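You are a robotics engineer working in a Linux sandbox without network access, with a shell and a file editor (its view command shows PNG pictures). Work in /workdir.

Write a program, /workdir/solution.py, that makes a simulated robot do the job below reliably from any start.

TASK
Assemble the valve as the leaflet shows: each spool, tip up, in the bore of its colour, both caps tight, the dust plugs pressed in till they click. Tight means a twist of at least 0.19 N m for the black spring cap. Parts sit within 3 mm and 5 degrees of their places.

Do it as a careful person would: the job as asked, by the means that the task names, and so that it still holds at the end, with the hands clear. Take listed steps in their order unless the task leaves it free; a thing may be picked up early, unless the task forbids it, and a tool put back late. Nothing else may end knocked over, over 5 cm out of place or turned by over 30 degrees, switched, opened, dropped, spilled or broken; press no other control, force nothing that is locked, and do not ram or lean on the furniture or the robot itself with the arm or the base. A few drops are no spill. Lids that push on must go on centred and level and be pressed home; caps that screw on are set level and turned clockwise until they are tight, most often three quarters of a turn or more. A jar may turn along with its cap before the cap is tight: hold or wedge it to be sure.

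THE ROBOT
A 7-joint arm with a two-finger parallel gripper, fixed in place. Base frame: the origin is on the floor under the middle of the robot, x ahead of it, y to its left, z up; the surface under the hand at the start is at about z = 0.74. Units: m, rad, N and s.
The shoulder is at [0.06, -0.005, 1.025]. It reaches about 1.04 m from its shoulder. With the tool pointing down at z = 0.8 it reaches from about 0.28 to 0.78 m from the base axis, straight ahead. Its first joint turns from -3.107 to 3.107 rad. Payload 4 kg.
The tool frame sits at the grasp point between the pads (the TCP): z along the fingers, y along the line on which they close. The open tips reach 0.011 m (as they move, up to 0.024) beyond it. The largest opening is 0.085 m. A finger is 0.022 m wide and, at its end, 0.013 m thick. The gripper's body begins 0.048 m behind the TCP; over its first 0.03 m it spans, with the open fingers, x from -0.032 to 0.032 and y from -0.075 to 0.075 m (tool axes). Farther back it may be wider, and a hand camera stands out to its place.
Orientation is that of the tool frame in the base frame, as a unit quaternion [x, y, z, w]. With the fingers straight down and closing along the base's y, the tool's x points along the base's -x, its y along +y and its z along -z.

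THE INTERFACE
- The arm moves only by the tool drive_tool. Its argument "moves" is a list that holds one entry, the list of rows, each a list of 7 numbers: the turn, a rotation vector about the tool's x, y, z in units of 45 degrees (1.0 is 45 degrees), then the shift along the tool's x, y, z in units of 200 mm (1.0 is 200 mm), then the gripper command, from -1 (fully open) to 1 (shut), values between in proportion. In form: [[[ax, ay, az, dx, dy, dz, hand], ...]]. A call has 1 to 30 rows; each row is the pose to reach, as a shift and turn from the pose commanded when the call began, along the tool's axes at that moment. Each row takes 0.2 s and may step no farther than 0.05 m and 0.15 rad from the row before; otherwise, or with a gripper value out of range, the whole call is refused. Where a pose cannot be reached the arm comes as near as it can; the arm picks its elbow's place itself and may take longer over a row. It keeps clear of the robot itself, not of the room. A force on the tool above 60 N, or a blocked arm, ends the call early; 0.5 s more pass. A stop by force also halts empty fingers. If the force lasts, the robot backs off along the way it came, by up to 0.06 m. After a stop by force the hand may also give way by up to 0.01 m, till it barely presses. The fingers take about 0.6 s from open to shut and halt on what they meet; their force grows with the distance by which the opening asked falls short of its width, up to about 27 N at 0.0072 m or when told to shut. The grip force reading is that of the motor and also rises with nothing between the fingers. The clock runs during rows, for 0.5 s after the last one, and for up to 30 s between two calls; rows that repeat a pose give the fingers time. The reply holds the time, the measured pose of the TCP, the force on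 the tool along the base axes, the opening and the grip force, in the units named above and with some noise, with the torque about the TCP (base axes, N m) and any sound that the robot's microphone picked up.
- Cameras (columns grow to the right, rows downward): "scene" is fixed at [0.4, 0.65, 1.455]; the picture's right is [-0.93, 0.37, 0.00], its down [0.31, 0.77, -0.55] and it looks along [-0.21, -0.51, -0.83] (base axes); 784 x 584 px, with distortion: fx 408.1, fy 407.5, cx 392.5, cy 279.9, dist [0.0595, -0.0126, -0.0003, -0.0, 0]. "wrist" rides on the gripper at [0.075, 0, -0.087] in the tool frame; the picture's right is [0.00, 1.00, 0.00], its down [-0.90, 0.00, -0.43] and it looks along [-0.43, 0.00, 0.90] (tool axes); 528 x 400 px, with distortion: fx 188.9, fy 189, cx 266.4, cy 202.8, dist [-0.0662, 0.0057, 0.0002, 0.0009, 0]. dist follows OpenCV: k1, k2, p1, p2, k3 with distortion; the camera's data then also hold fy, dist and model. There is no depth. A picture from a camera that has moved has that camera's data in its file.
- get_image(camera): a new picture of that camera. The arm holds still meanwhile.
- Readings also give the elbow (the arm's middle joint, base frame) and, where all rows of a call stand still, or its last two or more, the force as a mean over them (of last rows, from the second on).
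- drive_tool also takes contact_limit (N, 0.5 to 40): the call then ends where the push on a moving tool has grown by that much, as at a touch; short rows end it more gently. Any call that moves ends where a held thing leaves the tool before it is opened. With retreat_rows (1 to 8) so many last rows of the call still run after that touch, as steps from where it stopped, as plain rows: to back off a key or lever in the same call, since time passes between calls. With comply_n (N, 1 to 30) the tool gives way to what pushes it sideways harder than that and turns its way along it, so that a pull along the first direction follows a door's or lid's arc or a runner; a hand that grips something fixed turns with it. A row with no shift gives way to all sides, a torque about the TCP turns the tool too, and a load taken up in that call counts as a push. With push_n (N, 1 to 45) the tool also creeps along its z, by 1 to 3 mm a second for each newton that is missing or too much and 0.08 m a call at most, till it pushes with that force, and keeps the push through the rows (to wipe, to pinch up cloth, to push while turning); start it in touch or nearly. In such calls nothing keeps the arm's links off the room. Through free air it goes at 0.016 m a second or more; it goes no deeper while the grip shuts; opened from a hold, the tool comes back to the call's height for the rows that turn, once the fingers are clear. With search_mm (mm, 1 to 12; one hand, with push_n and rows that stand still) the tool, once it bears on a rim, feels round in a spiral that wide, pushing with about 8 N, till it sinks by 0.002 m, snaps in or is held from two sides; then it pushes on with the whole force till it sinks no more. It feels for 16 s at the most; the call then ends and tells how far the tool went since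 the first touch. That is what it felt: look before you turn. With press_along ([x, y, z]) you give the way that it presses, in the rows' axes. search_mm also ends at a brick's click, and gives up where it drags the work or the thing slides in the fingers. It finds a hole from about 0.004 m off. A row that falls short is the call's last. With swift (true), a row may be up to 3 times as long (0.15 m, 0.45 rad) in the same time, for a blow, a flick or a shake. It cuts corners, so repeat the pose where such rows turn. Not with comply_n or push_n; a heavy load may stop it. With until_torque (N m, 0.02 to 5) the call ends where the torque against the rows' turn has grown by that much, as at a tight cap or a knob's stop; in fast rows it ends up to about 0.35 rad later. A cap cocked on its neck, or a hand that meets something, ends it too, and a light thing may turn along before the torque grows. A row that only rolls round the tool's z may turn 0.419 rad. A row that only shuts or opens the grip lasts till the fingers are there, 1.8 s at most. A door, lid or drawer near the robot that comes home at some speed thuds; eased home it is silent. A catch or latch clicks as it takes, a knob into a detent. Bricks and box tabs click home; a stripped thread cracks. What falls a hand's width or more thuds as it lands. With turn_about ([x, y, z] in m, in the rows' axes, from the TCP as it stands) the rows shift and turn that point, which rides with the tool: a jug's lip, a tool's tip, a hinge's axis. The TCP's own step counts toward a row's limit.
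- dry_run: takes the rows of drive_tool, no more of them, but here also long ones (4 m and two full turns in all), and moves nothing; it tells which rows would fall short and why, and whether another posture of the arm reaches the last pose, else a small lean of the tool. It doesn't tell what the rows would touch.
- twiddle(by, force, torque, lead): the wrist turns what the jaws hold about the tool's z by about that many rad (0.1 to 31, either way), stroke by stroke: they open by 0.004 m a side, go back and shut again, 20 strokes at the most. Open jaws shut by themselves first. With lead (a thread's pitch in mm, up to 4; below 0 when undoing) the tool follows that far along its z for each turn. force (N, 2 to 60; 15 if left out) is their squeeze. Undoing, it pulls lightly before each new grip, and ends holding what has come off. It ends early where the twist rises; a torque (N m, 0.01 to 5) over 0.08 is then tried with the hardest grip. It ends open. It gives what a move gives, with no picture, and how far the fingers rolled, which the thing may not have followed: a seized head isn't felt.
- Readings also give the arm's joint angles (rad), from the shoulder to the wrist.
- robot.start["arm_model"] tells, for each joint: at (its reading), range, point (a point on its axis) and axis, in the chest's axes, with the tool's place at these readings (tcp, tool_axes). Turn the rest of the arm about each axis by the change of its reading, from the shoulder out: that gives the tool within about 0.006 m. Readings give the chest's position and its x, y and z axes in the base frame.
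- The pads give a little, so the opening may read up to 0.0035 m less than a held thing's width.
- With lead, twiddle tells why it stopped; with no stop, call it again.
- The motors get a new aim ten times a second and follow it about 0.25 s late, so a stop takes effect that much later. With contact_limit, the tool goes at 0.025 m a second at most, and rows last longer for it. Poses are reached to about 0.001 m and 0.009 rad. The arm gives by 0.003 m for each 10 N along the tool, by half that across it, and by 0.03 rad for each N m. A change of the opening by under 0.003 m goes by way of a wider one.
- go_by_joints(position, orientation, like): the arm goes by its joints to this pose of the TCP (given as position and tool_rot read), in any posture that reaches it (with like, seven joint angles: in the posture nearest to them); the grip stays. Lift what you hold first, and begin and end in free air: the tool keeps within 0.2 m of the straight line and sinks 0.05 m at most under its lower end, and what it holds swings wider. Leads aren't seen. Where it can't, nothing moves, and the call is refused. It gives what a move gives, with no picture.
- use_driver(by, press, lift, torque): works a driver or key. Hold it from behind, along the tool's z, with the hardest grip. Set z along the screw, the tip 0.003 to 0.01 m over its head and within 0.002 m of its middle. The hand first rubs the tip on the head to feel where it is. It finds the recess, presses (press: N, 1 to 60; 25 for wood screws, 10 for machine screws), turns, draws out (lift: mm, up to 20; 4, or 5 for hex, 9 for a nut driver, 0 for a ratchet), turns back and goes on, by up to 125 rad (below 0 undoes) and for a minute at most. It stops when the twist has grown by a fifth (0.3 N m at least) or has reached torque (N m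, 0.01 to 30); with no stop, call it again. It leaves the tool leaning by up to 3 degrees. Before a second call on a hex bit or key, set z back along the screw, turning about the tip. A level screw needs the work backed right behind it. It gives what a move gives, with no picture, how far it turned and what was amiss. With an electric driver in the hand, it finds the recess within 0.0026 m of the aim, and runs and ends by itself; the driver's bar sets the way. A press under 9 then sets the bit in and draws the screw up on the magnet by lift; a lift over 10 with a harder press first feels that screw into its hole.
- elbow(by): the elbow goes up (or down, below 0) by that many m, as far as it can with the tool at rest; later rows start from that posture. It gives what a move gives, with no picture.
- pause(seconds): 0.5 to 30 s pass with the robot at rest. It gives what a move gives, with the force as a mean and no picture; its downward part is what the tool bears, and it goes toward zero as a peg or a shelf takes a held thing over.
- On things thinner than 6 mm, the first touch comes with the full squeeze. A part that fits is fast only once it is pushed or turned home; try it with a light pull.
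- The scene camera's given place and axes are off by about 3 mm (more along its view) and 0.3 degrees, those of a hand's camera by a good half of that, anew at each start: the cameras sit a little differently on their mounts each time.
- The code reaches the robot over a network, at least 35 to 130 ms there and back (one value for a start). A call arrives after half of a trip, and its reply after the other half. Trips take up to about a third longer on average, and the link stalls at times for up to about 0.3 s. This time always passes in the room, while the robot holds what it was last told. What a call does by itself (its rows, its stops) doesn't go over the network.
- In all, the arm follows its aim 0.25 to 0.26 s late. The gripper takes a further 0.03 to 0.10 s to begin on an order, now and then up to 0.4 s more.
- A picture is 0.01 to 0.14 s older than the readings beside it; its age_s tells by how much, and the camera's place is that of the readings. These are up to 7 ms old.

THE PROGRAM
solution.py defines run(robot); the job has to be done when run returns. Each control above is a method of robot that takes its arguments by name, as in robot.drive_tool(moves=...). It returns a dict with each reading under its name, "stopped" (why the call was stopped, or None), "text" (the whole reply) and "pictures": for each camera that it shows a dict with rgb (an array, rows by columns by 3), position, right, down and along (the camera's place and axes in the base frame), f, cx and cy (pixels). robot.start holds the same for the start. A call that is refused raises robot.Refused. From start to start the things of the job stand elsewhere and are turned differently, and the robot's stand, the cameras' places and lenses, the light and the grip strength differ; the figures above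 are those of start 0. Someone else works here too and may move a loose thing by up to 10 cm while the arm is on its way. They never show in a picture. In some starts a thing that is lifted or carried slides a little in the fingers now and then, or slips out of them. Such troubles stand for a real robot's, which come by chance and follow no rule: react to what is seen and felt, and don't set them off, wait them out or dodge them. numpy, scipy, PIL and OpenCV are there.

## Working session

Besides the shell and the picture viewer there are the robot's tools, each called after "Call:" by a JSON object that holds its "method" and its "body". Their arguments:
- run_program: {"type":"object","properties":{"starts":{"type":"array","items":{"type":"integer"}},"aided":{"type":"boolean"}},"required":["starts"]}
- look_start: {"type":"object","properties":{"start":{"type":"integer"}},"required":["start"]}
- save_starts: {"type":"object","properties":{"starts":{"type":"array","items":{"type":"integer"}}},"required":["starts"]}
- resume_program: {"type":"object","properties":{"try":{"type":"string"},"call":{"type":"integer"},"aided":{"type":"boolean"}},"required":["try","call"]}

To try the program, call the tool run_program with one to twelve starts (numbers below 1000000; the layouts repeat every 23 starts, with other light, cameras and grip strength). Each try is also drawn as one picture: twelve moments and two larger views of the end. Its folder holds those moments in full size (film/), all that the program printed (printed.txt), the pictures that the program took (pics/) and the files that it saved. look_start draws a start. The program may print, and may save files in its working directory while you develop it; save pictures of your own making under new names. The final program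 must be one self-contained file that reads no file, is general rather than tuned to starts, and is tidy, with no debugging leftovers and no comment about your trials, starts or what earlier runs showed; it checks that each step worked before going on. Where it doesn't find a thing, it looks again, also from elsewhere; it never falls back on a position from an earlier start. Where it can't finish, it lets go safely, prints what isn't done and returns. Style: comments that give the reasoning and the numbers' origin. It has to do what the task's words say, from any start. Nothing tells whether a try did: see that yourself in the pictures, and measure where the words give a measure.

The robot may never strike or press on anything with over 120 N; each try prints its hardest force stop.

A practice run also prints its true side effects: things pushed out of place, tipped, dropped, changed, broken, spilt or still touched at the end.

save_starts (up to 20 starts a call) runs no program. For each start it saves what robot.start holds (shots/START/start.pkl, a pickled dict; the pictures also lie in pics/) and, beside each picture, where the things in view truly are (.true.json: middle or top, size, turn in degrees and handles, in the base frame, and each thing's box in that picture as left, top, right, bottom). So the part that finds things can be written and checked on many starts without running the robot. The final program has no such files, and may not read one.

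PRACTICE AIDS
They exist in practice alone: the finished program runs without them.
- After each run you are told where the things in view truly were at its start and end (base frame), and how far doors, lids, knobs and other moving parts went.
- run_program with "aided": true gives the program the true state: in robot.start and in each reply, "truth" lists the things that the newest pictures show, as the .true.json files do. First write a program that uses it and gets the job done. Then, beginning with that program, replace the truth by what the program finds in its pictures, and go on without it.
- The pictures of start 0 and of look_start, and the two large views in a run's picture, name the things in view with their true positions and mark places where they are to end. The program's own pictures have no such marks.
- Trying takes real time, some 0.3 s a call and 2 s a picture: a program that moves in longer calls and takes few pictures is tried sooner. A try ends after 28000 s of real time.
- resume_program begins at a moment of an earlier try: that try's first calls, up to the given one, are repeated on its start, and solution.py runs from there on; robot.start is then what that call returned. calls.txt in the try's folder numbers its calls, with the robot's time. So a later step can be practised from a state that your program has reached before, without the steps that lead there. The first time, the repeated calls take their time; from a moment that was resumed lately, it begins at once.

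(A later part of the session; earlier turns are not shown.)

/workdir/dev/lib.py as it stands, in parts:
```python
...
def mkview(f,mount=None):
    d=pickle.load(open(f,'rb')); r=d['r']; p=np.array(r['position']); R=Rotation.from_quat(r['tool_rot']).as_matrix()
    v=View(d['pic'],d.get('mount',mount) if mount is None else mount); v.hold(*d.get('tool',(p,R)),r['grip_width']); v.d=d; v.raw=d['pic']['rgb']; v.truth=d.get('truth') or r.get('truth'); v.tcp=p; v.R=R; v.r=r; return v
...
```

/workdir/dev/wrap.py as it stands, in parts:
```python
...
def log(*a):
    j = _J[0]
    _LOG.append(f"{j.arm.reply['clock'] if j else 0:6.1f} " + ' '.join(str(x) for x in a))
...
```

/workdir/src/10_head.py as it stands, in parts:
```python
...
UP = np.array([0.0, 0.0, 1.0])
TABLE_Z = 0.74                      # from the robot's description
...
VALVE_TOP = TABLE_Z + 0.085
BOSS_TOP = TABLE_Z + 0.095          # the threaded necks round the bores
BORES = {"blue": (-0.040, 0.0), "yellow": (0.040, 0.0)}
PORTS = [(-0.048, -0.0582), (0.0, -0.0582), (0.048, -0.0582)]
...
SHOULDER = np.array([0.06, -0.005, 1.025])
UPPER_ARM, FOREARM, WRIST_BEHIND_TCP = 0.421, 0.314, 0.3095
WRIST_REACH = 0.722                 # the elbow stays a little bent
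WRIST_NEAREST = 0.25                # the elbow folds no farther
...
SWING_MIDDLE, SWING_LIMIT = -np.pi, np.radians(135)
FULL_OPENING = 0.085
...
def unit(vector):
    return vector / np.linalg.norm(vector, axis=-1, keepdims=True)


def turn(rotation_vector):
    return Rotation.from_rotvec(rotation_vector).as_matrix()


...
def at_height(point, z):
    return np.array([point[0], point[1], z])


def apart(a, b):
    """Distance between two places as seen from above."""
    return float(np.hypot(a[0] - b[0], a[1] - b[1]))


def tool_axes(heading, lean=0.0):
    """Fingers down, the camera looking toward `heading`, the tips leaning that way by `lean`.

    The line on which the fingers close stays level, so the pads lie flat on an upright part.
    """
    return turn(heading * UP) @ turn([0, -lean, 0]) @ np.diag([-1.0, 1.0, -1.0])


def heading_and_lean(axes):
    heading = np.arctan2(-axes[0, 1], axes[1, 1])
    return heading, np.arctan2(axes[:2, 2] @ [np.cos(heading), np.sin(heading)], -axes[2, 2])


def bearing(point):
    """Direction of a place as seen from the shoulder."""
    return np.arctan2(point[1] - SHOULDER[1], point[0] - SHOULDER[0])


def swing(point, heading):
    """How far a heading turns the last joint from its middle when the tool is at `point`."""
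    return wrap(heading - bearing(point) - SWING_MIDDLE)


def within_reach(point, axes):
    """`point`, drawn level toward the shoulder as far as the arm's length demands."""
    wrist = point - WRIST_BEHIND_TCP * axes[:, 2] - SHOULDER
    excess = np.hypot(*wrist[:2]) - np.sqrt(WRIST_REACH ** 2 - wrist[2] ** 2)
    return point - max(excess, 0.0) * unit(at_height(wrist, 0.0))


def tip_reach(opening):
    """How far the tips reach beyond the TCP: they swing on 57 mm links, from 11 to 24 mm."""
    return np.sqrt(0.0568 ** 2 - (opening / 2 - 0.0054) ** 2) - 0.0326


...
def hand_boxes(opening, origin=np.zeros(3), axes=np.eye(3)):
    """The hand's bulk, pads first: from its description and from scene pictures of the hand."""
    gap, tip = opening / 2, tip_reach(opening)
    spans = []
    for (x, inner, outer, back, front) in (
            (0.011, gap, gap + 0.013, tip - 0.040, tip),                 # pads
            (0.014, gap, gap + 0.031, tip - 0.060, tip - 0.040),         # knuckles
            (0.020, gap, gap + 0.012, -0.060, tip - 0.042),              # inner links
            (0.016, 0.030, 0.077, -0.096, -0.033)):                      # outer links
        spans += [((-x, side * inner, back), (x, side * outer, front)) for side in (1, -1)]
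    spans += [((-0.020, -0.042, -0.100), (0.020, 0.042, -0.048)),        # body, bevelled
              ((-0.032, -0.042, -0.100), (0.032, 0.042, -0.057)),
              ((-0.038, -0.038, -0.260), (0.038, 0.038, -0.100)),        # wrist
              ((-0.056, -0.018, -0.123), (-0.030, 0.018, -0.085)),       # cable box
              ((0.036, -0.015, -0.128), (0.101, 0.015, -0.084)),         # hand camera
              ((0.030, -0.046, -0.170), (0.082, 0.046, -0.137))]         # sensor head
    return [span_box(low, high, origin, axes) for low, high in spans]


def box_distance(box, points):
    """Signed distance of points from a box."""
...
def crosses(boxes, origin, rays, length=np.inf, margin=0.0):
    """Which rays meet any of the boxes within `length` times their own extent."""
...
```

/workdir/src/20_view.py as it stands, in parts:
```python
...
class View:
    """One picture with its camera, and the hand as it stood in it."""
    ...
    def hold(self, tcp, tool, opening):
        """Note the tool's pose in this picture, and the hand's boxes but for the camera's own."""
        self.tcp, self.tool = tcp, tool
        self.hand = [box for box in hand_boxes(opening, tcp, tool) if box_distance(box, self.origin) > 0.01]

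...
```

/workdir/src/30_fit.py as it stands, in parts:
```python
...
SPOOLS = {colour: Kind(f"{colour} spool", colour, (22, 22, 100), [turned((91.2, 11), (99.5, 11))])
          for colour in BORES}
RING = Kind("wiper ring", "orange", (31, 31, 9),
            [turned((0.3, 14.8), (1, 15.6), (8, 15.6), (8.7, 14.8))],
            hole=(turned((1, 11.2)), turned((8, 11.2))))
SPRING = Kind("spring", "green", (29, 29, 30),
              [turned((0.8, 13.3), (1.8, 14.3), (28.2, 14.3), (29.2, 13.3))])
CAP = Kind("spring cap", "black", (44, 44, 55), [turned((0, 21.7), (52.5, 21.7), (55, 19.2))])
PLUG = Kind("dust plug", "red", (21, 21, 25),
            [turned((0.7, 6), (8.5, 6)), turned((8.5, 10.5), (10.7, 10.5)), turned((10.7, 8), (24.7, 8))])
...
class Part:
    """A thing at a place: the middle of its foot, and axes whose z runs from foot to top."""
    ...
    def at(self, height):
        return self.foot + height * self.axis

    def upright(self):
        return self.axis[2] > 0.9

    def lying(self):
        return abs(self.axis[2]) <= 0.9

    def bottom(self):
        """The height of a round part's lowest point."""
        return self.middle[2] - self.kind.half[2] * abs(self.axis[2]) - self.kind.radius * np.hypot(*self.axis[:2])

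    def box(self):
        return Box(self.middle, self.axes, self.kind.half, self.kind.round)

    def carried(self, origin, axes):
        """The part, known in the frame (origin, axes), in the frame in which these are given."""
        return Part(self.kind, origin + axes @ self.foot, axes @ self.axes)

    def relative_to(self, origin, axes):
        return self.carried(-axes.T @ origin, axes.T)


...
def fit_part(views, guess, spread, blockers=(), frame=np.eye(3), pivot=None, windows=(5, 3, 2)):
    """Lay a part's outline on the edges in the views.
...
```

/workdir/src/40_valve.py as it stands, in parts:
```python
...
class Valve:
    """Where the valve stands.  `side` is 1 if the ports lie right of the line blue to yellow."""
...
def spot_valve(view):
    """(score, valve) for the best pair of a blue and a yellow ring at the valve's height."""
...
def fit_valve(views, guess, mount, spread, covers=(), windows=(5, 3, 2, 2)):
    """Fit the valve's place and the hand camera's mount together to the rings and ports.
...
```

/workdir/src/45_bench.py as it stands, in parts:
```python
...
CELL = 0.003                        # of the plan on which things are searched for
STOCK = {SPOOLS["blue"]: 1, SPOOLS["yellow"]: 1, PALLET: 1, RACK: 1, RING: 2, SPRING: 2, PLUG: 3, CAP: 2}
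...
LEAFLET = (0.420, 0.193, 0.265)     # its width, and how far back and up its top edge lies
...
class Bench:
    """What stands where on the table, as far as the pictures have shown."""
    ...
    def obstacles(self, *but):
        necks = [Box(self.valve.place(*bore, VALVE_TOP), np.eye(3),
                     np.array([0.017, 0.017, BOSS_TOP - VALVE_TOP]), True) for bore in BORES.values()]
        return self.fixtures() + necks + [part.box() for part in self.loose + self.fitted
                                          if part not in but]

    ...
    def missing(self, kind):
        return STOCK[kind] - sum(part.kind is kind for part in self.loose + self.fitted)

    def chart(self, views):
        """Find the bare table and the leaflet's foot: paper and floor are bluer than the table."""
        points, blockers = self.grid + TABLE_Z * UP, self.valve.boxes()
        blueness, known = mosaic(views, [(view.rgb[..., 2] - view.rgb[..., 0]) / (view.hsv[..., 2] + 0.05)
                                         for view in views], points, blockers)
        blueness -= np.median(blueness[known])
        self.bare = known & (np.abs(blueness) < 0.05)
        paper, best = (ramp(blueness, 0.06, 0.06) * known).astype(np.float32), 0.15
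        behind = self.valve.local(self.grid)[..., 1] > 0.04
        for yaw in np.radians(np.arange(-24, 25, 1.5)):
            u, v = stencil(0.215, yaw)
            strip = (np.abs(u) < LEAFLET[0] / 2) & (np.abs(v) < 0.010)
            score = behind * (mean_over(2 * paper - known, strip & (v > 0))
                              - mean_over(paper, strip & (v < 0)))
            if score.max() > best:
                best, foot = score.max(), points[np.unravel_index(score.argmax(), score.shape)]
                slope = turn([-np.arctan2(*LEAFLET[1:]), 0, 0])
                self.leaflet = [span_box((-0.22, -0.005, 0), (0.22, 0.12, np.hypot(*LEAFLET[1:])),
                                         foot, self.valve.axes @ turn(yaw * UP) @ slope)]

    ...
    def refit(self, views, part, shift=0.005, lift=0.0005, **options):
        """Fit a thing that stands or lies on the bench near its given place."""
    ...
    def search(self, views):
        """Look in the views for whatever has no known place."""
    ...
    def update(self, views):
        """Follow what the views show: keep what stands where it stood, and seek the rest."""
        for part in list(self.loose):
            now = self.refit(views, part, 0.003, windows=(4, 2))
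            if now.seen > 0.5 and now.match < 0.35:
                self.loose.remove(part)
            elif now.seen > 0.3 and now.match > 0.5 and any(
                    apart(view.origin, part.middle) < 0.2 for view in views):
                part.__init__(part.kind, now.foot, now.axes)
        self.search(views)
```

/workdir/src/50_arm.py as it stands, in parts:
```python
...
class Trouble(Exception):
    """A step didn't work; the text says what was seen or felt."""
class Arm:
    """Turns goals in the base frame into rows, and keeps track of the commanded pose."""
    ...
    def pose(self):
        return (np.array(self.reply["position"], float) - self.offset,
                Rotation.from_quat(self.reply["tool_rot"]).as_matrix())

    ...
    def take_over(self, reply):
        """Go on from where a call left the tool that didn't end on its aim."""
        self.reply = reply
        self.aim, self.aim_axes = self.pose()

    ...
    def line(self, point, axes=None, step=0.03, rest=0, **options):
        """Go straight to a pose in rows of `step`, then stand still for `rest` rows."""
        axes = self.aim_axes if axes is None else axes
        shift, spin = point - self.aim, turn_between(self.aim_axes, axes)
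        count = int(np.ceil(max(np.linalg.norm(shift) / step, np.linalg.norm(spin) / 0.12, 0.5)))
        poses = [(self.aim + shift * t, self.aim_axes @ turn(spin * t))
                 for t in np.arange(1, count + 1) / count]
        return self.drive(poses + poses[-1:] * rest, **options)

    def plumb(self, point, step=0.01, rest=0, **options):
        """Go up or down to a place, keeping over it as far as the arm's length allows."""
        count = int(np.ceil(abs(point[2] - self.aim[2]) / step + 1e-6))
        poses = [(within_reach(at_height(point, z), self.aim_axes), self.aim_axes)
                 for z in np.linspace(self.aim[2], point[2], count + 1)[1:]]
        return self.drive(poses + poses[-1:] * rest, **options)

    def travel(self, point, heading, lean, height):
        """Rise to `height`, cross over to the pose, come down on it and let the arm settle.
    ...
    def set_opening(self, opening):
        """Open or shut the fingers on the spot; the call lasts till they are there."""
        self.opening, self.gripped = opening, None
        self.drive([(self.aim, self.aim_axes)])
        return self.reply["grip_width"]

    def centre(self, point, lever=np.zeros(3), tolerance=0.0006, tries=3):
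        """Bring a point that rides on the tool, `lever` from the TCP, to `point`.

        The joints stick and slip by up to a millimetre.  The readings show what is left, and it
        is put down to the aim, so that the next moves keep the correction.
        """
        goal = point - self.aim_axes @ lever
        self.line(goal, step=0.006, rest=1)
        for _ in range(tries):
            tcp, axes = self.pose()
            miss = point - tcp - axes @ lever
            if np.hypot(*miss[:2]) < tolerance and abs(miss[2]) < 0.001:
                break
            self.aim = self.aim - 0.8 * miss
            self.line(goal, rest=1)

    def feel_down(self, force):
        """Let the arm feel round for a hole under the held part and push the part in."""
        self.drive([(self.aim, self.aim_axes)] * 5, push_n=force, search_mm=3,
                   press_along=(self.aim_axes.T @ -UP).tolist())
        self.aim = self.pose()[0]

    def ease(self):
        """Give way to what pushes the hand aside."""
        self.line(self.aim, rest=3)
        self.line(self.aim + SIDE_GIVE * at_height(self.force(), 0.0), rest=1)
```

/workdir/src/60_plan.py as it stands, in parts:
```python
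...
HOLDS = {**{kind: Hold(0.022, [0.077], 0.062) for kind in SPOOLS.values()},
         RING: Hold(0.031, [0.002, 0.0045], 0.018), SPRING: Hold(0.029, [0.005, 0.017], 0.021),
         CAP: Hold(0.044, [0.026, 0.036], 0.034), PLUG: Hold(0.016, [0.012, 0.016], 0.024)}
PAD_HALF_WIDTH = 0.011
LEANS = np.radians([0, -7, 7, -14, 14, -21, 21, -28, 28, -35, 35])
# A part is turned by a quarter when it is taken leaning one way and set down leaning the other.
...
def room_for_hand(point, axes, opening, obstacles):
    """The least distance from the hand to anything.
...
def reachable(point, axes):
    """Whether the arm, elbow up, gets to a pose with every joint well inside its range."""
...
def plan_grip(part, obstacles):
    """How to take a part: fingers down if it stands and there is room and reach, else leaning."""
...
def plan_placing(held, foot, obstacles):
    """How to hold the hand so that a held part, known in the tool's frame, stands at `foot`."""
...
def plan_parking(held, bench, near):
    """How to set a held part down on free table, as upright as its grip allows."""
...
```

View /workdir/shots/22/pics/000_scene.png

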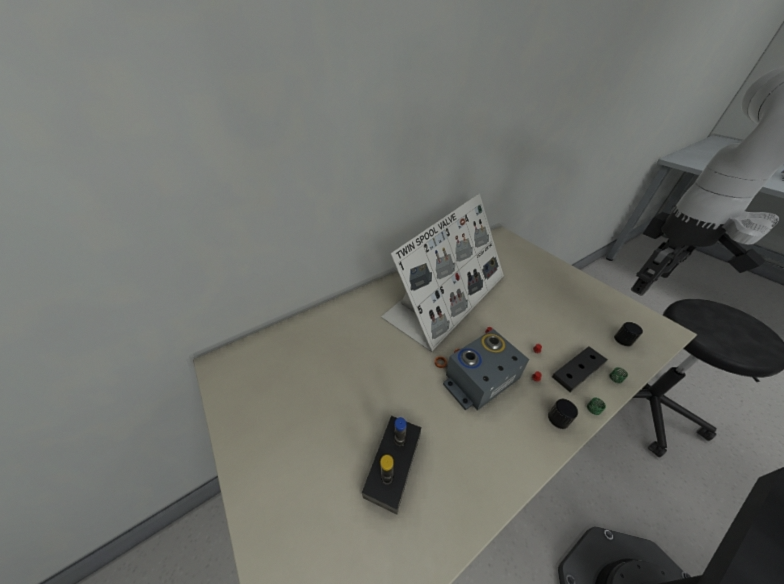

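```bash
cd /workdir && python3 - <<'E'
p='/workdir/src/10_head.py'; s=open(p).read()
s=s.replace("WRIST_REACH = 0.722                 # the elbow stays a little bent","WRIST_REACH = 0.731                 # the elbow stays bent by 12 degrees")
s=s.replace('''def within_reach(point, axes):
    """`point`, drawn level toward the shoulder as far as the arm's length demands."""
    wrist = point - WRIST_BEHIND_TCP * axes[:, 2] - SHOULDER
''','''def wrist_at(point, axes):
    """Where the arm's wrist is, from the shoulder, with the tool in a pose."""
    return point - WRIST_BEHIND_TCP * axes[:, 2] - SHOULDER


def within_reach(point, axes):
    """`point`, drawn level toward the shoulder as far as the arm's length demands."""
    wrist = wrist_at(point, axes)
''')
s=s.replace("((-0.038, -0.038, -0.260), (0.038, 0.038, -0.100)),        # wrist","((-0.038, -0.038, -0.140), (0.038, 0.038, -0.100)),        # flange\n              ((-0.044, -0.044, -0.340), (0.044, 0.044, -0.140)),        # wrist")
open(p,'w').write(s)
p='/workdir/src/60_plan.py'; s=open(p).read()
s=s.replace("LEANS = np.radians([0, -7, 7,","LEANS = np.radians([0, -2.5, 2.5, -7, 7,")
s=s.replace("    wrist = point - WRIST_BEHIND_TCP * axes[:, 2] - SHOULDER\n","    wrist = wrist_at(point, axes)\n")
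s=s.replace("""        if abs(swing(point, heading)) < SWING_LIMIT + 0.3 \\
                and reachable(point, axes) and reachable(point + 0.05 * UP, axes):
            room = room_for_hand(point, axes, opening, obstacles)
            # Room counts up to 8 mm, and far more below the 2.5 mm that the arm may stray.
            cost += 150 * max(0.008 - room, 0) + 1500 * max(0.0025 - room, 0)
""","""        # The hand must be able to rise over the pose, and is steadier with the arm not stretched.
        stretch = np.linalg.norm(wrist_at(point + 0.05 * UP, axes)) - WRIST_REACH
        cost += 50 * max(stretch + 0.012, 0)
        if cost < least and stretch < 0.002 and reachable(point, axes) \\
                and abs(swing(point, heading)) < SWING_LIMIT + 0.3:
            room = room_for_hand(point, axes, opening, obstacles)
            # Room counts up to 8 mm, and far more below the 2.5 mm that the arm may stray.
            cost += 150 * max(0.008 - room, 0) + 1500 * max(0.0025 - room, 0)
""")
open(p,'w').write(s)
p='/workdir/src/45_bench.py'; s=open(p).read()
s=s.replace('''    def chart(self, views):''','''    def nearest(self, kind, place):
        return min((part for part in self.loose if part.kind is kind),
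                   key=lambda part: apart(part.middle, place), default=None)

    def free_spots(self):
        """Places with 4 cm of bare table round them, and how far each is from anything."""
        inland = cv2.distanceTransform(self.bare.astype(np.uint8), cv2.DIST_L2, 5) * CELL
        spots = self.grid[::7, ::7][inland[::7, ::7] > 0.04] + (TABLE_Z + 0.01) * UP
        clearances = np.min([box_distance(box, spots) for box in self.obstacles()], axis=0)
        return spots[clearances > 0.06], clearances[clearances > 0.06]

    def chart(self, views):''')
s=s.replace('''                part.__init__(part.kind, now.foot, now.axes)''','''                self.loose[self.loose.index(part)] = now''')
open(p,'w').write(s)
E
cat > src/70_job.py <<'E'
# ---------------------------------------------------------------------------- the job

CLEAR_HEIGHT = 0.897                # 1 cm over a cap that rests on its thread, the tallest thing here

# Places of the hand camera in the valve's frame (u, v, z), its heading against u and its lean.
# The high ones show the table; the low ones, turned a quarter apart, calibrate the camera; the
# last ones look behind the valve and toward the table's ends for a thing that is missing.
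OVERVIEWS = [(0.25, 0.02, 1.11, -90, -0.05), (0.0, -0.11, 1.08, -90, -0.25), (-0.25, 0.02, 1.11, -90, -0.05)]
CLOSE_VIEWS = [(-0.07, -0.05, 0.99, 15, 0), (-0.02, 0.0, 0.97, -55, 0),
               (0.02, 0.07, 0.99, -125, 0), (0.06, -0.05, 0.98, -195, 0)]
MORE_VIEWS = [[(-0.10, 0.12, 1.08, -90, -0.3), (0.10, 0.12, 1.08, -90, -0.3)],
              [(0.38, -0.05, 1.06, -45, 0), (0.25, -0.15, 1.04, -135, -0.2)],
              [(-0.25, -0.15, 1.04, -45, -0.2), (-0.38, -0.05, 1.06, -135, 0)]]

# For each kind, the height of its foot when it meets what it goes into or over and when it is
# home, and the push that it takes: a spool rubs in its bore with up to 7 N, a plug snaps at 5 N.
Seat = namedtuple("Seat", "rim home push")
SEATS = {**{kind: Seat(BOSS_TOP, 0.761, 15) for kind in SPOOLS.values()},
         RING: Seat(0.861, BOSS_TOP, 5), SPRING: Seat(0.861, 0.844, 5),
         CAP: Seat(0.874, 0.831, 5), PLUG: Seat(VALVE_TOP, 0.8165, 12)}
CAP_TIGHT = 0.825                   # its foot after three turns on the 2 mm thread
CAP_TORQUE = 0.3                    # the 0.19 N m asked for, and a margin for rubbing and noise

# The leaflet's steps in its order.
STEPS = [(SPOOLS[colour], bore, f"the {colour} bore") for colour, bore in BORES.items()] \
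    + [(kind, bore, f"the {colour} bore") for kind in (RING, SPRING, CAP) for colour, bore in BORES.items()] \
    + [(PLUG, port, f"port {number}") for number, port in enumerate(PORTS, 1)]


class Job:
    def __init__(self, robot):
        self.robot, self.arm = robot, Arm(robot)
        self.mount = np.zeros(6)
        self.bench = None
        self.held = None            # the part in the fingers, in the tool's frame
        origin, axes = View(robot.start["pictures"]["wrist"]).given
        tcp, tool = self.arm.pose()
        self.camera_place, self.camera_axes = (origin - tcp) @ tool, tool.T @ axes

    # ---- looking

    def look(self):
        """A picture from the hand; the tool's pose in it follows from the camera's."""
        view = View(self.robot.get_image(camera="wrist")["pictures"]["wrist"], self.mount)
        axes = view.given[1] @ self.camera_axes.T
        view.hold(view.given[0] - axes @ self.camera_place, axes, self.arm.reply["grip_width"])
        view.reading = self.arm.pose()
        return view

    def look_from(self, valve, u, v, z, heading, lean):
        heading = valve.yaw + valve.side * np.radians(heading)
        camera = valve.place(u, v, z)
        heading -= swing(camera, heading) - np.clip(swing(camera, heading), -SWING_LIMIT, SWING_LIMIT)
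        self.go(camera - tool_axes(heading, lean) @ self.camera_place, heading, lean)
        return self.look()

    def find_valve(self):
        """The valve by its painted rings: in the start's pictures, else in a sweep over the table."""
        score, valve = max((spot_valve(View(picture)) for picture in self.robot.start["pictures"].values()),
                           key=lambda found: found[0])
        for direction in np.radians([45, 10, -25, -60, 80]):
            if score > 0.06:
                return valve
            place = at_height(SHOULDER, 1.08) + 0.5 * np.array([np.cos(direction), np.sin(direction), 0])
            self.go(place, direction + SWING_MIDDLE, -0.4)
            score, valve = spot_valve(self.look())
        raise Trouble("the valve is nowhere in sight")

    def match_readings(self, views):
        """The readings and the camera's places differ by a level shift; turning the hand shows it."""
        terms = np.concatenate([np.hstack([view.reading[1], -np.eye(3)[:, :2]]) for view in views])
        gaps = np.concatenate([view.given[0] - view.reading[0] for view in views])
        solution = np.linalg.lstsq(terms, gaps, rcond=None)[0]
        self.camera_place, self.arm.offset = solution[:3], at_height(solution[3:], 0.0)
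        self.camera_axes = Rotation.from_matrix(
            [view.reading[1].T @ view.given[1] for view in views]).mean().as_matrix()

    def survey(self):
        """Find the valve, calibrate the hand camera on it, and chart the table."""
        self.arm.set_opening(FULL_OPENING)
        valve = self.find_valve()
        views = [self.look_from(valve, *OVERVIEWS[0])]
        self.arm.reply = self.robot.elbow(by=0.2)
        views += [self.look_from(valve, *place) for place in OVERVIEWS[1:]]
        valve = spot_valve(views[1])[1] or valve
        views += [self.look_from(valve, *place) for place in CLOSE_VIEWS]
        self.match_readings(views)
        # The mount is good to 2 mm and 0.2 degrees.  The ports tell which way round the valve is.
        spread = [0.002] * 3 + [0.003] * 3 + [0.01, 0.01, 0.05]
        valve, mount, _ = max((fit_valve(views[3:], Valve(valve.middle, valve.yaw, side), self.mount, spread)
                               for side in (1, -1)), key=lambda fit: fit[2])
        valve, self.mount, match = fit_valve(views, valve, mount, spread)
        if match < 0.7:
            raise Trouble("the valve's rings and ports don't show clearly")
        self.bench = Bench(valve)
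        self.bench.chart(views)
        self.bench.search(views)

    def seek(self, kind):
        """Look over the whole table, from more and more places, till none of the kind is missing."""
        self.arm.opening = FULL_OPENING
        views = []
        for places in [OVERVIEWS] + MORE_VIEWS:
            views += [self.look_from(self.bench.valve, *place) for place in places]
            self.bench.update(views)
            if self.bench.missing(kind) <= 0:
                return

    # ---- taking and setting down

    def go(self, point, heading, lean):
        """Travel to a pose, high enough for the hand and what hangs from it to pass over everything."""
        hang = 0.025
        if self.held:
            ends = self.held.foot, self.held.at(self.held.kind.height)
            turning = abs(lean - heading_and_lean(self.arm.aim_axes)[1]) > 0.2
            hang = max(hang, *np.linalg.norm(ends, axis=1)) + turning * self.held.kind.radius
        start, way = at_height(self.arm.aim, CLEAR_HEIGHT), at_height(point - self.arm.aim, 0.0)
        if self.bench and crosses(self.bench.leaflet, start, way[None], 1.0, 0.05)[0]:
            hang += TABLE_Z + LEAFLET[2] + 0.03 - CLEAR_HEIGHT
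        self.arm.travel(point, heading, lean, CLEAR_HEIGHT + hang)

    def choose(self, kind):
        """The part to take next and its grip: one of that kind, or what hems such a one in."""
        bench = self.bench
        if not bench.nearest(kind, bench.valve.middle):
            self.seek(kind)
        parts = sorted((part for part in bench.loose if part.kind is kind),
                       key=lambda part: (not part.upright(), apart(part.foot, bench.valve.middle)))
        neighbours = [other for part in parts for other in bench.loose
                      if other.kind.round and other.kind is not kind
                      and box_distance(other.box(), part.middle) < part.kind.radius + 0.04]
        for part in parts + sorted(neighbours, key=lambda other: -other.bottom()):
            covered = any(other.kind.round and other.bottom() > part.bottom() + 0.004
                          and apart(other.middle, part.middle) < other.kind.radius + part.kind.radius
                          for other in bench.loose)
            grip = None if covered else plan_grip(part, bench.obstacles(part))
            if grip and grip.room > 0:
                return part, grip
        raise Trouble("there is no room for the fingers round it" if parts else "it is nowhere in sight")

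    def take(self, part, grip):
        """Grip a loose part and lift it.  False if it isn't as planned for, seen from nearer."""
        arm, bench = self.arm, self.bench
        arm.opening = grip.opening
        point, heading, views = grip.point, grip.heading, []
        self.go(at_height(point, max(CLEAR_HEIGHT, point[2] + 0.05)), heading, grip.lean)
        for height in (0.045, 0.0):
            views.append(self.look())
            bench.update(views[-1:])
            before, part = part, bench.examine(views, part)
            if not part or apart(part.middle, before.middle) > 0.005 or part.axis @ before.axis < 0.98:
                return False
            spin = np.arctan2(*np.cross(before.axis, part.axis)[2:], 1) * part.lying()
            point, heading = part.middle + turn(spin * UP) @ (point - before.middle), heading + spin
            axes = tool_axes(heading, grip.lean)
            if room_for_hand(point, axes, grip.opening, bench.obstacles(part)) < min(grip.room, 0.002) - 0.002:
                return False
            arm.centre(within_reach(at_height(point, arm.aim[2]), axes), axes=axes, tolerance=0.001, tries=1)
            if not (arm.plumb(point + max(height, 0.012) * UP, rest=3 * (height > 0), contact_limit=6)
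                    and (height or arm.line(point, step=0.004, contact_limit=6))):
                raise Trouble("the hand touched something on its way down")
        arm.centre(point, tolerance=0.0008, tries=2)
        width, usual = arm.set_opening(0.0), HOLDS[part.kind].width
        if abs(width - usual + 0.001) > (0.003 if part.upright() else 0.007):
            arm.set_opening(grip.opening)
            raise Trouble(f"the fingers shut to {width * 1000:.0f} mm, not {usual * 1000:.0f}")
        bench.loose.remove(part)
        # Shutting centres the part between the pads, and squares a lying one to them.
        held = part.relative_to(*arm.pose())
        square = turn(np.cross(held.axis, unit(held.axis * [1, 0, 1])))
        self.held, arm.gripped = Part(part.kind, held.foot * [1, 0, 1], square @ held.axes), width
        arm.plumb(arm.aim + 0.03 * UP, step=0.006)
        return True

    def fetch(self, kind):
        """Get a part of the kind into the fingers, upright and held firmly enough to be fitted."""
        for _ in range(8):
            part, grip = self.choose(kind)
            if self.take(part, grip):
                # A leaning pad covers too little of a ring to keep it level on the spool.
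                if part.kind is kind and part.upright() and not (kind is RING and abs(grip.lean) > 0.17):
                    return
                self.park()
        raise Trouble("it couldn't be taken upright")

    def follow_slide(self):
        """See how far the held part has slid down between the pads."""
        view = self.look()
        part = self.held.carried(view.tcp, view.tool)
        slid = max((fit_part([view], Part(part.kind, part.foot - slide * UP, part.axes),
                             [0.0004, 0.0004, 0.003, 0, 0, 0]) for slide in np.arange(0, 0.016, 0.004)),
                   key=lambda fit: fit.match)
        if slid.match > 0.35 and abs(slid.foot[2] - part.foot[2]) > 0.001:
            part = Part(part.kind, at_height(part.foot, slid.foot[2]), part.axes)
            self.held = part.relative_to(view.tcp, view.tool)

    def held_now(self):
        return self.held.carried(*self.arm.pose())

    def lower(self, z, step, force):
        """Lower the held part till its lowest point is at z.  False if it meets something first."""
        return self.arm.line(self.arm.aim + (z - self.held_now().bottom()) * UP, step=step, contact_limit=force)

    def let_go(self, opening):
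        """Open the fingers and rise clear; returns the part as it stood in them."""
        part, self.held = self.held_now(), None
        self.arm.set_opening(opening)
        self.rise()
        return part

    def rise(self):
        """Take the open fingers straight up from round a part."""
        arm = self.arm
        arm.plumb(arm.aim + 0.03 * UP, step=0.008)
        arm.plumb(at_height(arm.aim, max(CLEAR_HEIGHT + 0.025, arm.aim[2] + 0.005)), step=0.025, rest=2)

    def park(self):
        """Set the held part down on free table, upright if its grip allows."""
        grip = plan_parking(self.held, self.bench, self.arm.aim)
        if not grip:
            raise Trouble("there is no free place to set it down")
        self.go(grip.point + 0.04 * UP, grip.heading, grip.lean)
        self.follow_slide()
        if self.lower(TABLE_Z + 0.008, 0.005, 4):
            self.lower(TABLE_Z - 0.004, 0.001, 2.5)
        part = self.let_go(grip.opening)
        self.bench.loose.append(Part(part.kind, part.foot + (TABLE_Z - part.bottom()) * UP, part.axes))

    # ---- fitting

    def is_home(self):
        """Whether the held part is within 2 mm of its seat; if it seems short, it may have slid."""
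        home = SEATS[self.held.kind].home
        if self.held_now().foot[2] > home + 0.002:
            self.arm.ease()
            self.follow_slide()
        return self.held_now().foot[2] <= home + 0.002

    def fit(self, place):
        """Feed the held part into its place, let it go, and see that it is there."""
        arm, bench, kind = self.arm, self.bench, self.held.kind
        rim, home, push = SEATS[kind]
        seat = bench.valve.place(*place, home)
        grip = plan_placing(self.held, seat, bench.obstacles())
        if not grip or grip.room < 0:
            raise Trouble("the hand, holding it so, has no room at the valve")
        for _ in range(3):
            self.go(grip.point + (rim - home + 0.025) * UP, grip.heading, grip.lean)
            self.follow_slide()
            arm.centre(at_height(seat, rim + 0.003), self.held.foot)
            arm.heard = ""
            # Slowly past the rim and onto the seat, since a stop takes effect a quarter second late.
            if self.lower(rim - 0.003, 0.0015, 3) and self.lower(home + 0.003, 0.004, push):
                self.lower(home - 0.004, 0.001, push if kind is PLUG else 3)
            if not self.is_home() or (kind is PLUG and not arm.heard):
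                arm.feel_down(max(push + 5, 10))
            if self.is_home():
                break
            arm.plumb(arm.aim + (rim + 0.025 - self.held_now().foot[2]) * UP, step=0.006, rest=2)
        else:
            raise Trouble("it stops short of its seat")
        self.let_go(grip.opening)
        self.inspect(Part(kind, seat))

    def inspect(self, part):
        """See that a part sits at its place; if it is seen elsewhere, it counts as loose again."""
        bench = self.bench
        view = self.look()
        seen = fit_part([view], part, [0.001, 0.001, 0.003, 0, 0, 0], [other.box() for other in bench.fitted])
        self.result = seen
        bench.fitted.append(part)

    def tighten(self, place):
        """Screw down the cap that rests on its thread, with the hand upright on the bore's axis."""
        arm, bench = self.arm, self.bench
        cap = bench.fitted[-1]
        point = cap.at(HOLDS[CAP].heights[0] + tip_reach(HOLDS[CAP].width))
        arm.opening = HOLDS[CAP].width + 0.012
        self.go(at_height(point, CLEAR_HEIGHT + 0.025), bearing(point) + SWING_MIDDLE, 0.0)
        arm.centre(at_height(point, arm.aim[2]), tolerance=0.001, tries=1)
        if not arm.plumb(point, contact_limit=6):
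            raise Trouble("the hand touched the cap on its way down")
        arm.centre(point, tolerance=0.0005)
        rolled = 0.0
        while rolled < 40 and "torque" not in (arm.reply["stopped"] or ""):
            arm.take_over(self.robot.twiddle(by=22, force=25, torque=CAP_TORQUE, lead=2))
            rolled += abs(arm.reply["fingers rolled"])
        arm.set_opening(arm.opening)
        self.rise()
        bench.fitted.pop()
        self.inspect(Part(CAP, at_height(cap.foot, CAP_TIGHT)))

    # ---- the whole

    def regroup(self, kind):
        """After a trouble: empty the hand, raise it, and see where everything is now."""
        if self.held and self.arm.gripped:
            self.park()
            return
        self.held = None
        self.rise()
        self.seek(kind)

    def step(self, kind, place):
        for attempt in range(8):
            try:
                if attempt:
                    self.regroup(kind)
                self.fetch(kind)
                self.fit(place)
                if kind is CAP:
                    self.tighten(place)
                return
            except Trouble as trouble:
                print(f"{kind.name}: {trouble}")
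        raise Trouble(f"the {kind.name} couldn't be fitted")

    def run(self):
        steps = list(STEPS)
        try:
            self.survey()
            while steps:
                self.step(*steps[0][:2])
                steps.pop(0)
        except Trouble as trouble:
            print(f"Stopped: {trouble}.  Not done:", ", ".join(f"{kind.name} at {name}" for kind, _, name in steps))


def run(robot):
    Job(robot).run()
E
python3 - <<'E'
p='/workdir/src/50_arm.py'; s=open(p).read()
s=s.replace("def centre(self, point, lever=np.zeros(3), tolerance=0.0006, tries=3):","def centre(self, point, lever=np.zeros(3), axes=None, tolerance=0.0006, tries=3):")
s=s.replace("""        goal = point - self.aim_axes @ lever
        self.line(goal, step=0.006, rest=1)
""","""        axes = self.aim_axes if axes is None else axes
        goal = point - axes @ lever
        self.line(goal, axes, step=0.006, rest=1)
""")
open(p,'w').write(s)
E
cat > dev/t15.py <<'E'
# close-view identification and slide measure on run 014
exec(open('dev/lib.py').read())
KINDS={k.name:k for k in STOCK}
KN={'red':PLUG,'ora':RING,'gre':SPRING,'bla':CAP,'blu':SPOOLS['blue'],'yel':SPOOLS['yellow']}
from collections import defaultdict
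from multiprocessing import Pool
def things(D): T=D['truth']; return T['things'] if isinstance(T,dict) else T
def one(d):
    L=open(d+'/log.txt').read().split('\n'); out=[]; kind=None
    for i,l in enumerate(L):
        if '=====' in l: kind=KINDS[l.split('===== ')[1].strip()]
        if 'STAGE' not in l: continue
        st=l.split()[-1]; n=int(L[i+1].split()[-1]); v=mkview(f'{d}/{n:03d}.pkl'); D=v.d; tcp,tool=D['tool']; V=Valve(*D['valve'])
        fitted=[Part(KINDS[a],b,c) for a,b,c in D['fitted']]
        tr=[t for t in things(D) if KN.get(t['name'][:3]) is kind]
        if not tr: continue
        t=min(tr,key=lambda t:np.linalg.norm(np.array(t['centre'])-tcp)); tag=f'{d[14:]}:{n}'
        if st in('seat','in'):
            p=Part(kind,*D['held'][1:]).carried(tcp,tool)
            s=max((fit_part([v],Part(kind,p.foot-z*UP,p.axes),[.0004,.0004,.003,0,0,0]) for z in np.arange(0,.016,.004)),key=lambda f:f.match)
            out.append((st,kind.name[-4:],tag,s.match,(s.middle[2]-t['centre'][2])*1e3,(p.middle[2]-t['centre'][2])*1e3))
        if st=='released':
            seat=min([V.place(*s,0.825 if kind is CAP else SEATS[kind].home) for s in PORTS+list(BORES.values())],key=lambda s:apart(s,tcp))
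            s=fit_part([v],Part(kind,seat),[.001,.001,.003,0,0,0],[o.box() for o in fitted if o.kind.colour in BORES and kind is RING])
            out.append((st,kind.name[-4:],tag,s.match,(s.foot[2]-seat[2])*1e3,apart(s.foot,seat)*1e3))
        if st in('hover','open') and t['tilt']<5:
            b=Bench(V); b.fitted=fitted; b.loose=[Part(KINDS[a],f,c) for a,f,c in D['loose']]; p=b.nearest(kind,t['centre'])
            if p and apart(p.middle,t['centre'])<.004: s=b.refit([v],p,.003,windows=(4,2)); out.append((st,kind.name[-4:],tag,s.match,s.seen,0))
    return out
R=defaultdict(list)
with Pool(2) as P:
    for o in P.map(one,sorted(glob.glob('runs/014_start*'))):
        for e in o: R[e[:2]+(0,)*0].append(e[2:])
for k in sorted(R):
    A=np.array([e[1:] for e in R[k]]); w=[R[k][i][0] for i in np.argsort(A[:,0])[:2]]; w2=[R[k][i][0] for i in np.argsort(-abs(A[:,1]))[:2]]
    print(k,len(A),'match',np.percentile(A[:,0],[0,20,50]),w,'b',np.percentile(A[:,1],[0,20,50,80,100]),w2,'c',np.percentile(A[:,2],[0,50,100]))
E
python3 dev/t15.py
```

```text
('hover', ' cap') 17 match [0.44 0.85 0.89] ['12:43', '5:46'] b [0.65 1.   1.   1.   1.  ] ['1:56', '1:62'] c [0. 0. 0.]
('hover', 'plug') 21 match [0.93 1.   1.  ] ['14:60', '1:74'] b [1. 1. 1. 1. 1.] ['1:68', '1:74'] c [0. 0. 0.]
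('hover', 'pool') 21 match [0.76 0.85 0.92] ['15:13', '8:7'] b [1. 1. 1. 1. 1.] ['1:7', '1:13'] c [0. 0. 0.]
('hover', 'ring') 46 match [0.71 0.88 0.93] ['1:19', '13:25'] b [1. 1. 1. 1. 1.] ['1:19', '1:25'] c [0. 0. 0.]
('in', ' cap') 18 match [0.52 0.62 0.69] ['1:66', '12:47'] b [-1.14 -0.21  0.79  0.97  1.36] ['5:56', '12:47'] c [-1.1  -0.04  4.21]
('in', 'plug') 20 match [0.   0.52 0.85] ['14:64', '15:81'] b [-1.04 -0.85 -0.56 -0.03  0.16] ['16:65', '16:71'] c [-0.76 -0.33  1.52]
('in', 'pool') 22 match [0.7  0.76 0.87] ['1:17', '1:11'] b [-4.69 -1.61 -0.86 -0.1   3.74] ['1:17', '1:11'] c [-2.73 -0.55  0.46]
('in', 'ring') 44 match [0.26 0.31 0.58] ['1:23', '13:23'] b [-4.76 -1.66 -0.91 -0.2   3.61] ['7:26', '12:29'] c [-4.4  -0.51  8.83]
('open', ' cap') 17 match [0.3  0.67 0.85] ['12:44', '8:50'] b [0.53 0.83 1.   1.   1.  ] ['1:57', '1:63'] c [0. 0. 0.]
('open', 'plug') 21 match [0.9  0.94 0.97] ['14:61', '16:68'] b [1. 1. 1. 1. 1.] ['1:69', '1:75'] c [0. 0. 0.]
('open', 'pool') 21 match [0.66 0.91 0.94] ['1:14', '1:8'] b [1. 1. 1. 1. 1.] ['1:8', '1:14'] c [0. 0. 0.]
('open', 'ring') 36 match [0.   0.81 0.89] ['12:38', '15:26'] b [0. 1. 1. 1. 1.] ['1:20', '1:26'] c [0. 0. 0.]
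('released', ' cap') 15 match [0.44 0.49 0.67] ['5:57', '1:67'] b [-1.21 -0.76 -0.55 -0.19 -0.09] ['1:67', '14:53'] c [0.06 0.25 0.62]
('released', 'plug') 20 match [0.73 0.91 0.96] ['14:65', '16:60'] b [-1.47 -1.01 -0.84 -0.67  0.24] ['1:73', '1:79'] c [0.08 0.2  0.46]
('released', 'pool') 20 match [0.4  0.53 0.74] ['12:18', '15:24'] b [-1.79 -0.37  0.03  1.62  5.31] ['8:22', '15:18'] c [0.09 0.32 1.24]
('released', 'ring') 34 match [0.62 0.7  0.76] ['16:36', '14:47'] b [-4.34 -2.7  -2.21 -0.73  1.12] ['1:36', '16:36'] c [0.06 0.47 1.05]
('seat', ' cap') 18 match [0.39 0.55 0.58] ['12:46', '13:52'] b [-0.21 -0.09  0.27  0.5   1.04] ['8:58', '12:56'] c [-0.27  0.25  4.07]
('seat', 'plug') 20 match [0.55 0.72 0.81] ['13:70', '14:69'] b [-1.34 -0.51 -0.13  0.21  0.41] ['8:82', '16:58'] c [-0.85  0.09  1.7 ]
('seat', 'pool') 22 match [0.63 0.83 0.9 ] ['14:10', '13:10'] b [-4.72 -2.19 -0.64 -0.34 -0.07] ['1:16', '8:20'] c [-2.64 -0.48  0.74]
('seat', 'ring') 44 match [0.41 0.78 0.87] ['15:50', '15:36'] b [-7.72 -0.44  0.34  0.74  2.56] ['15:50', '14:33'] c [-4.97 -0.15  9.33]
```

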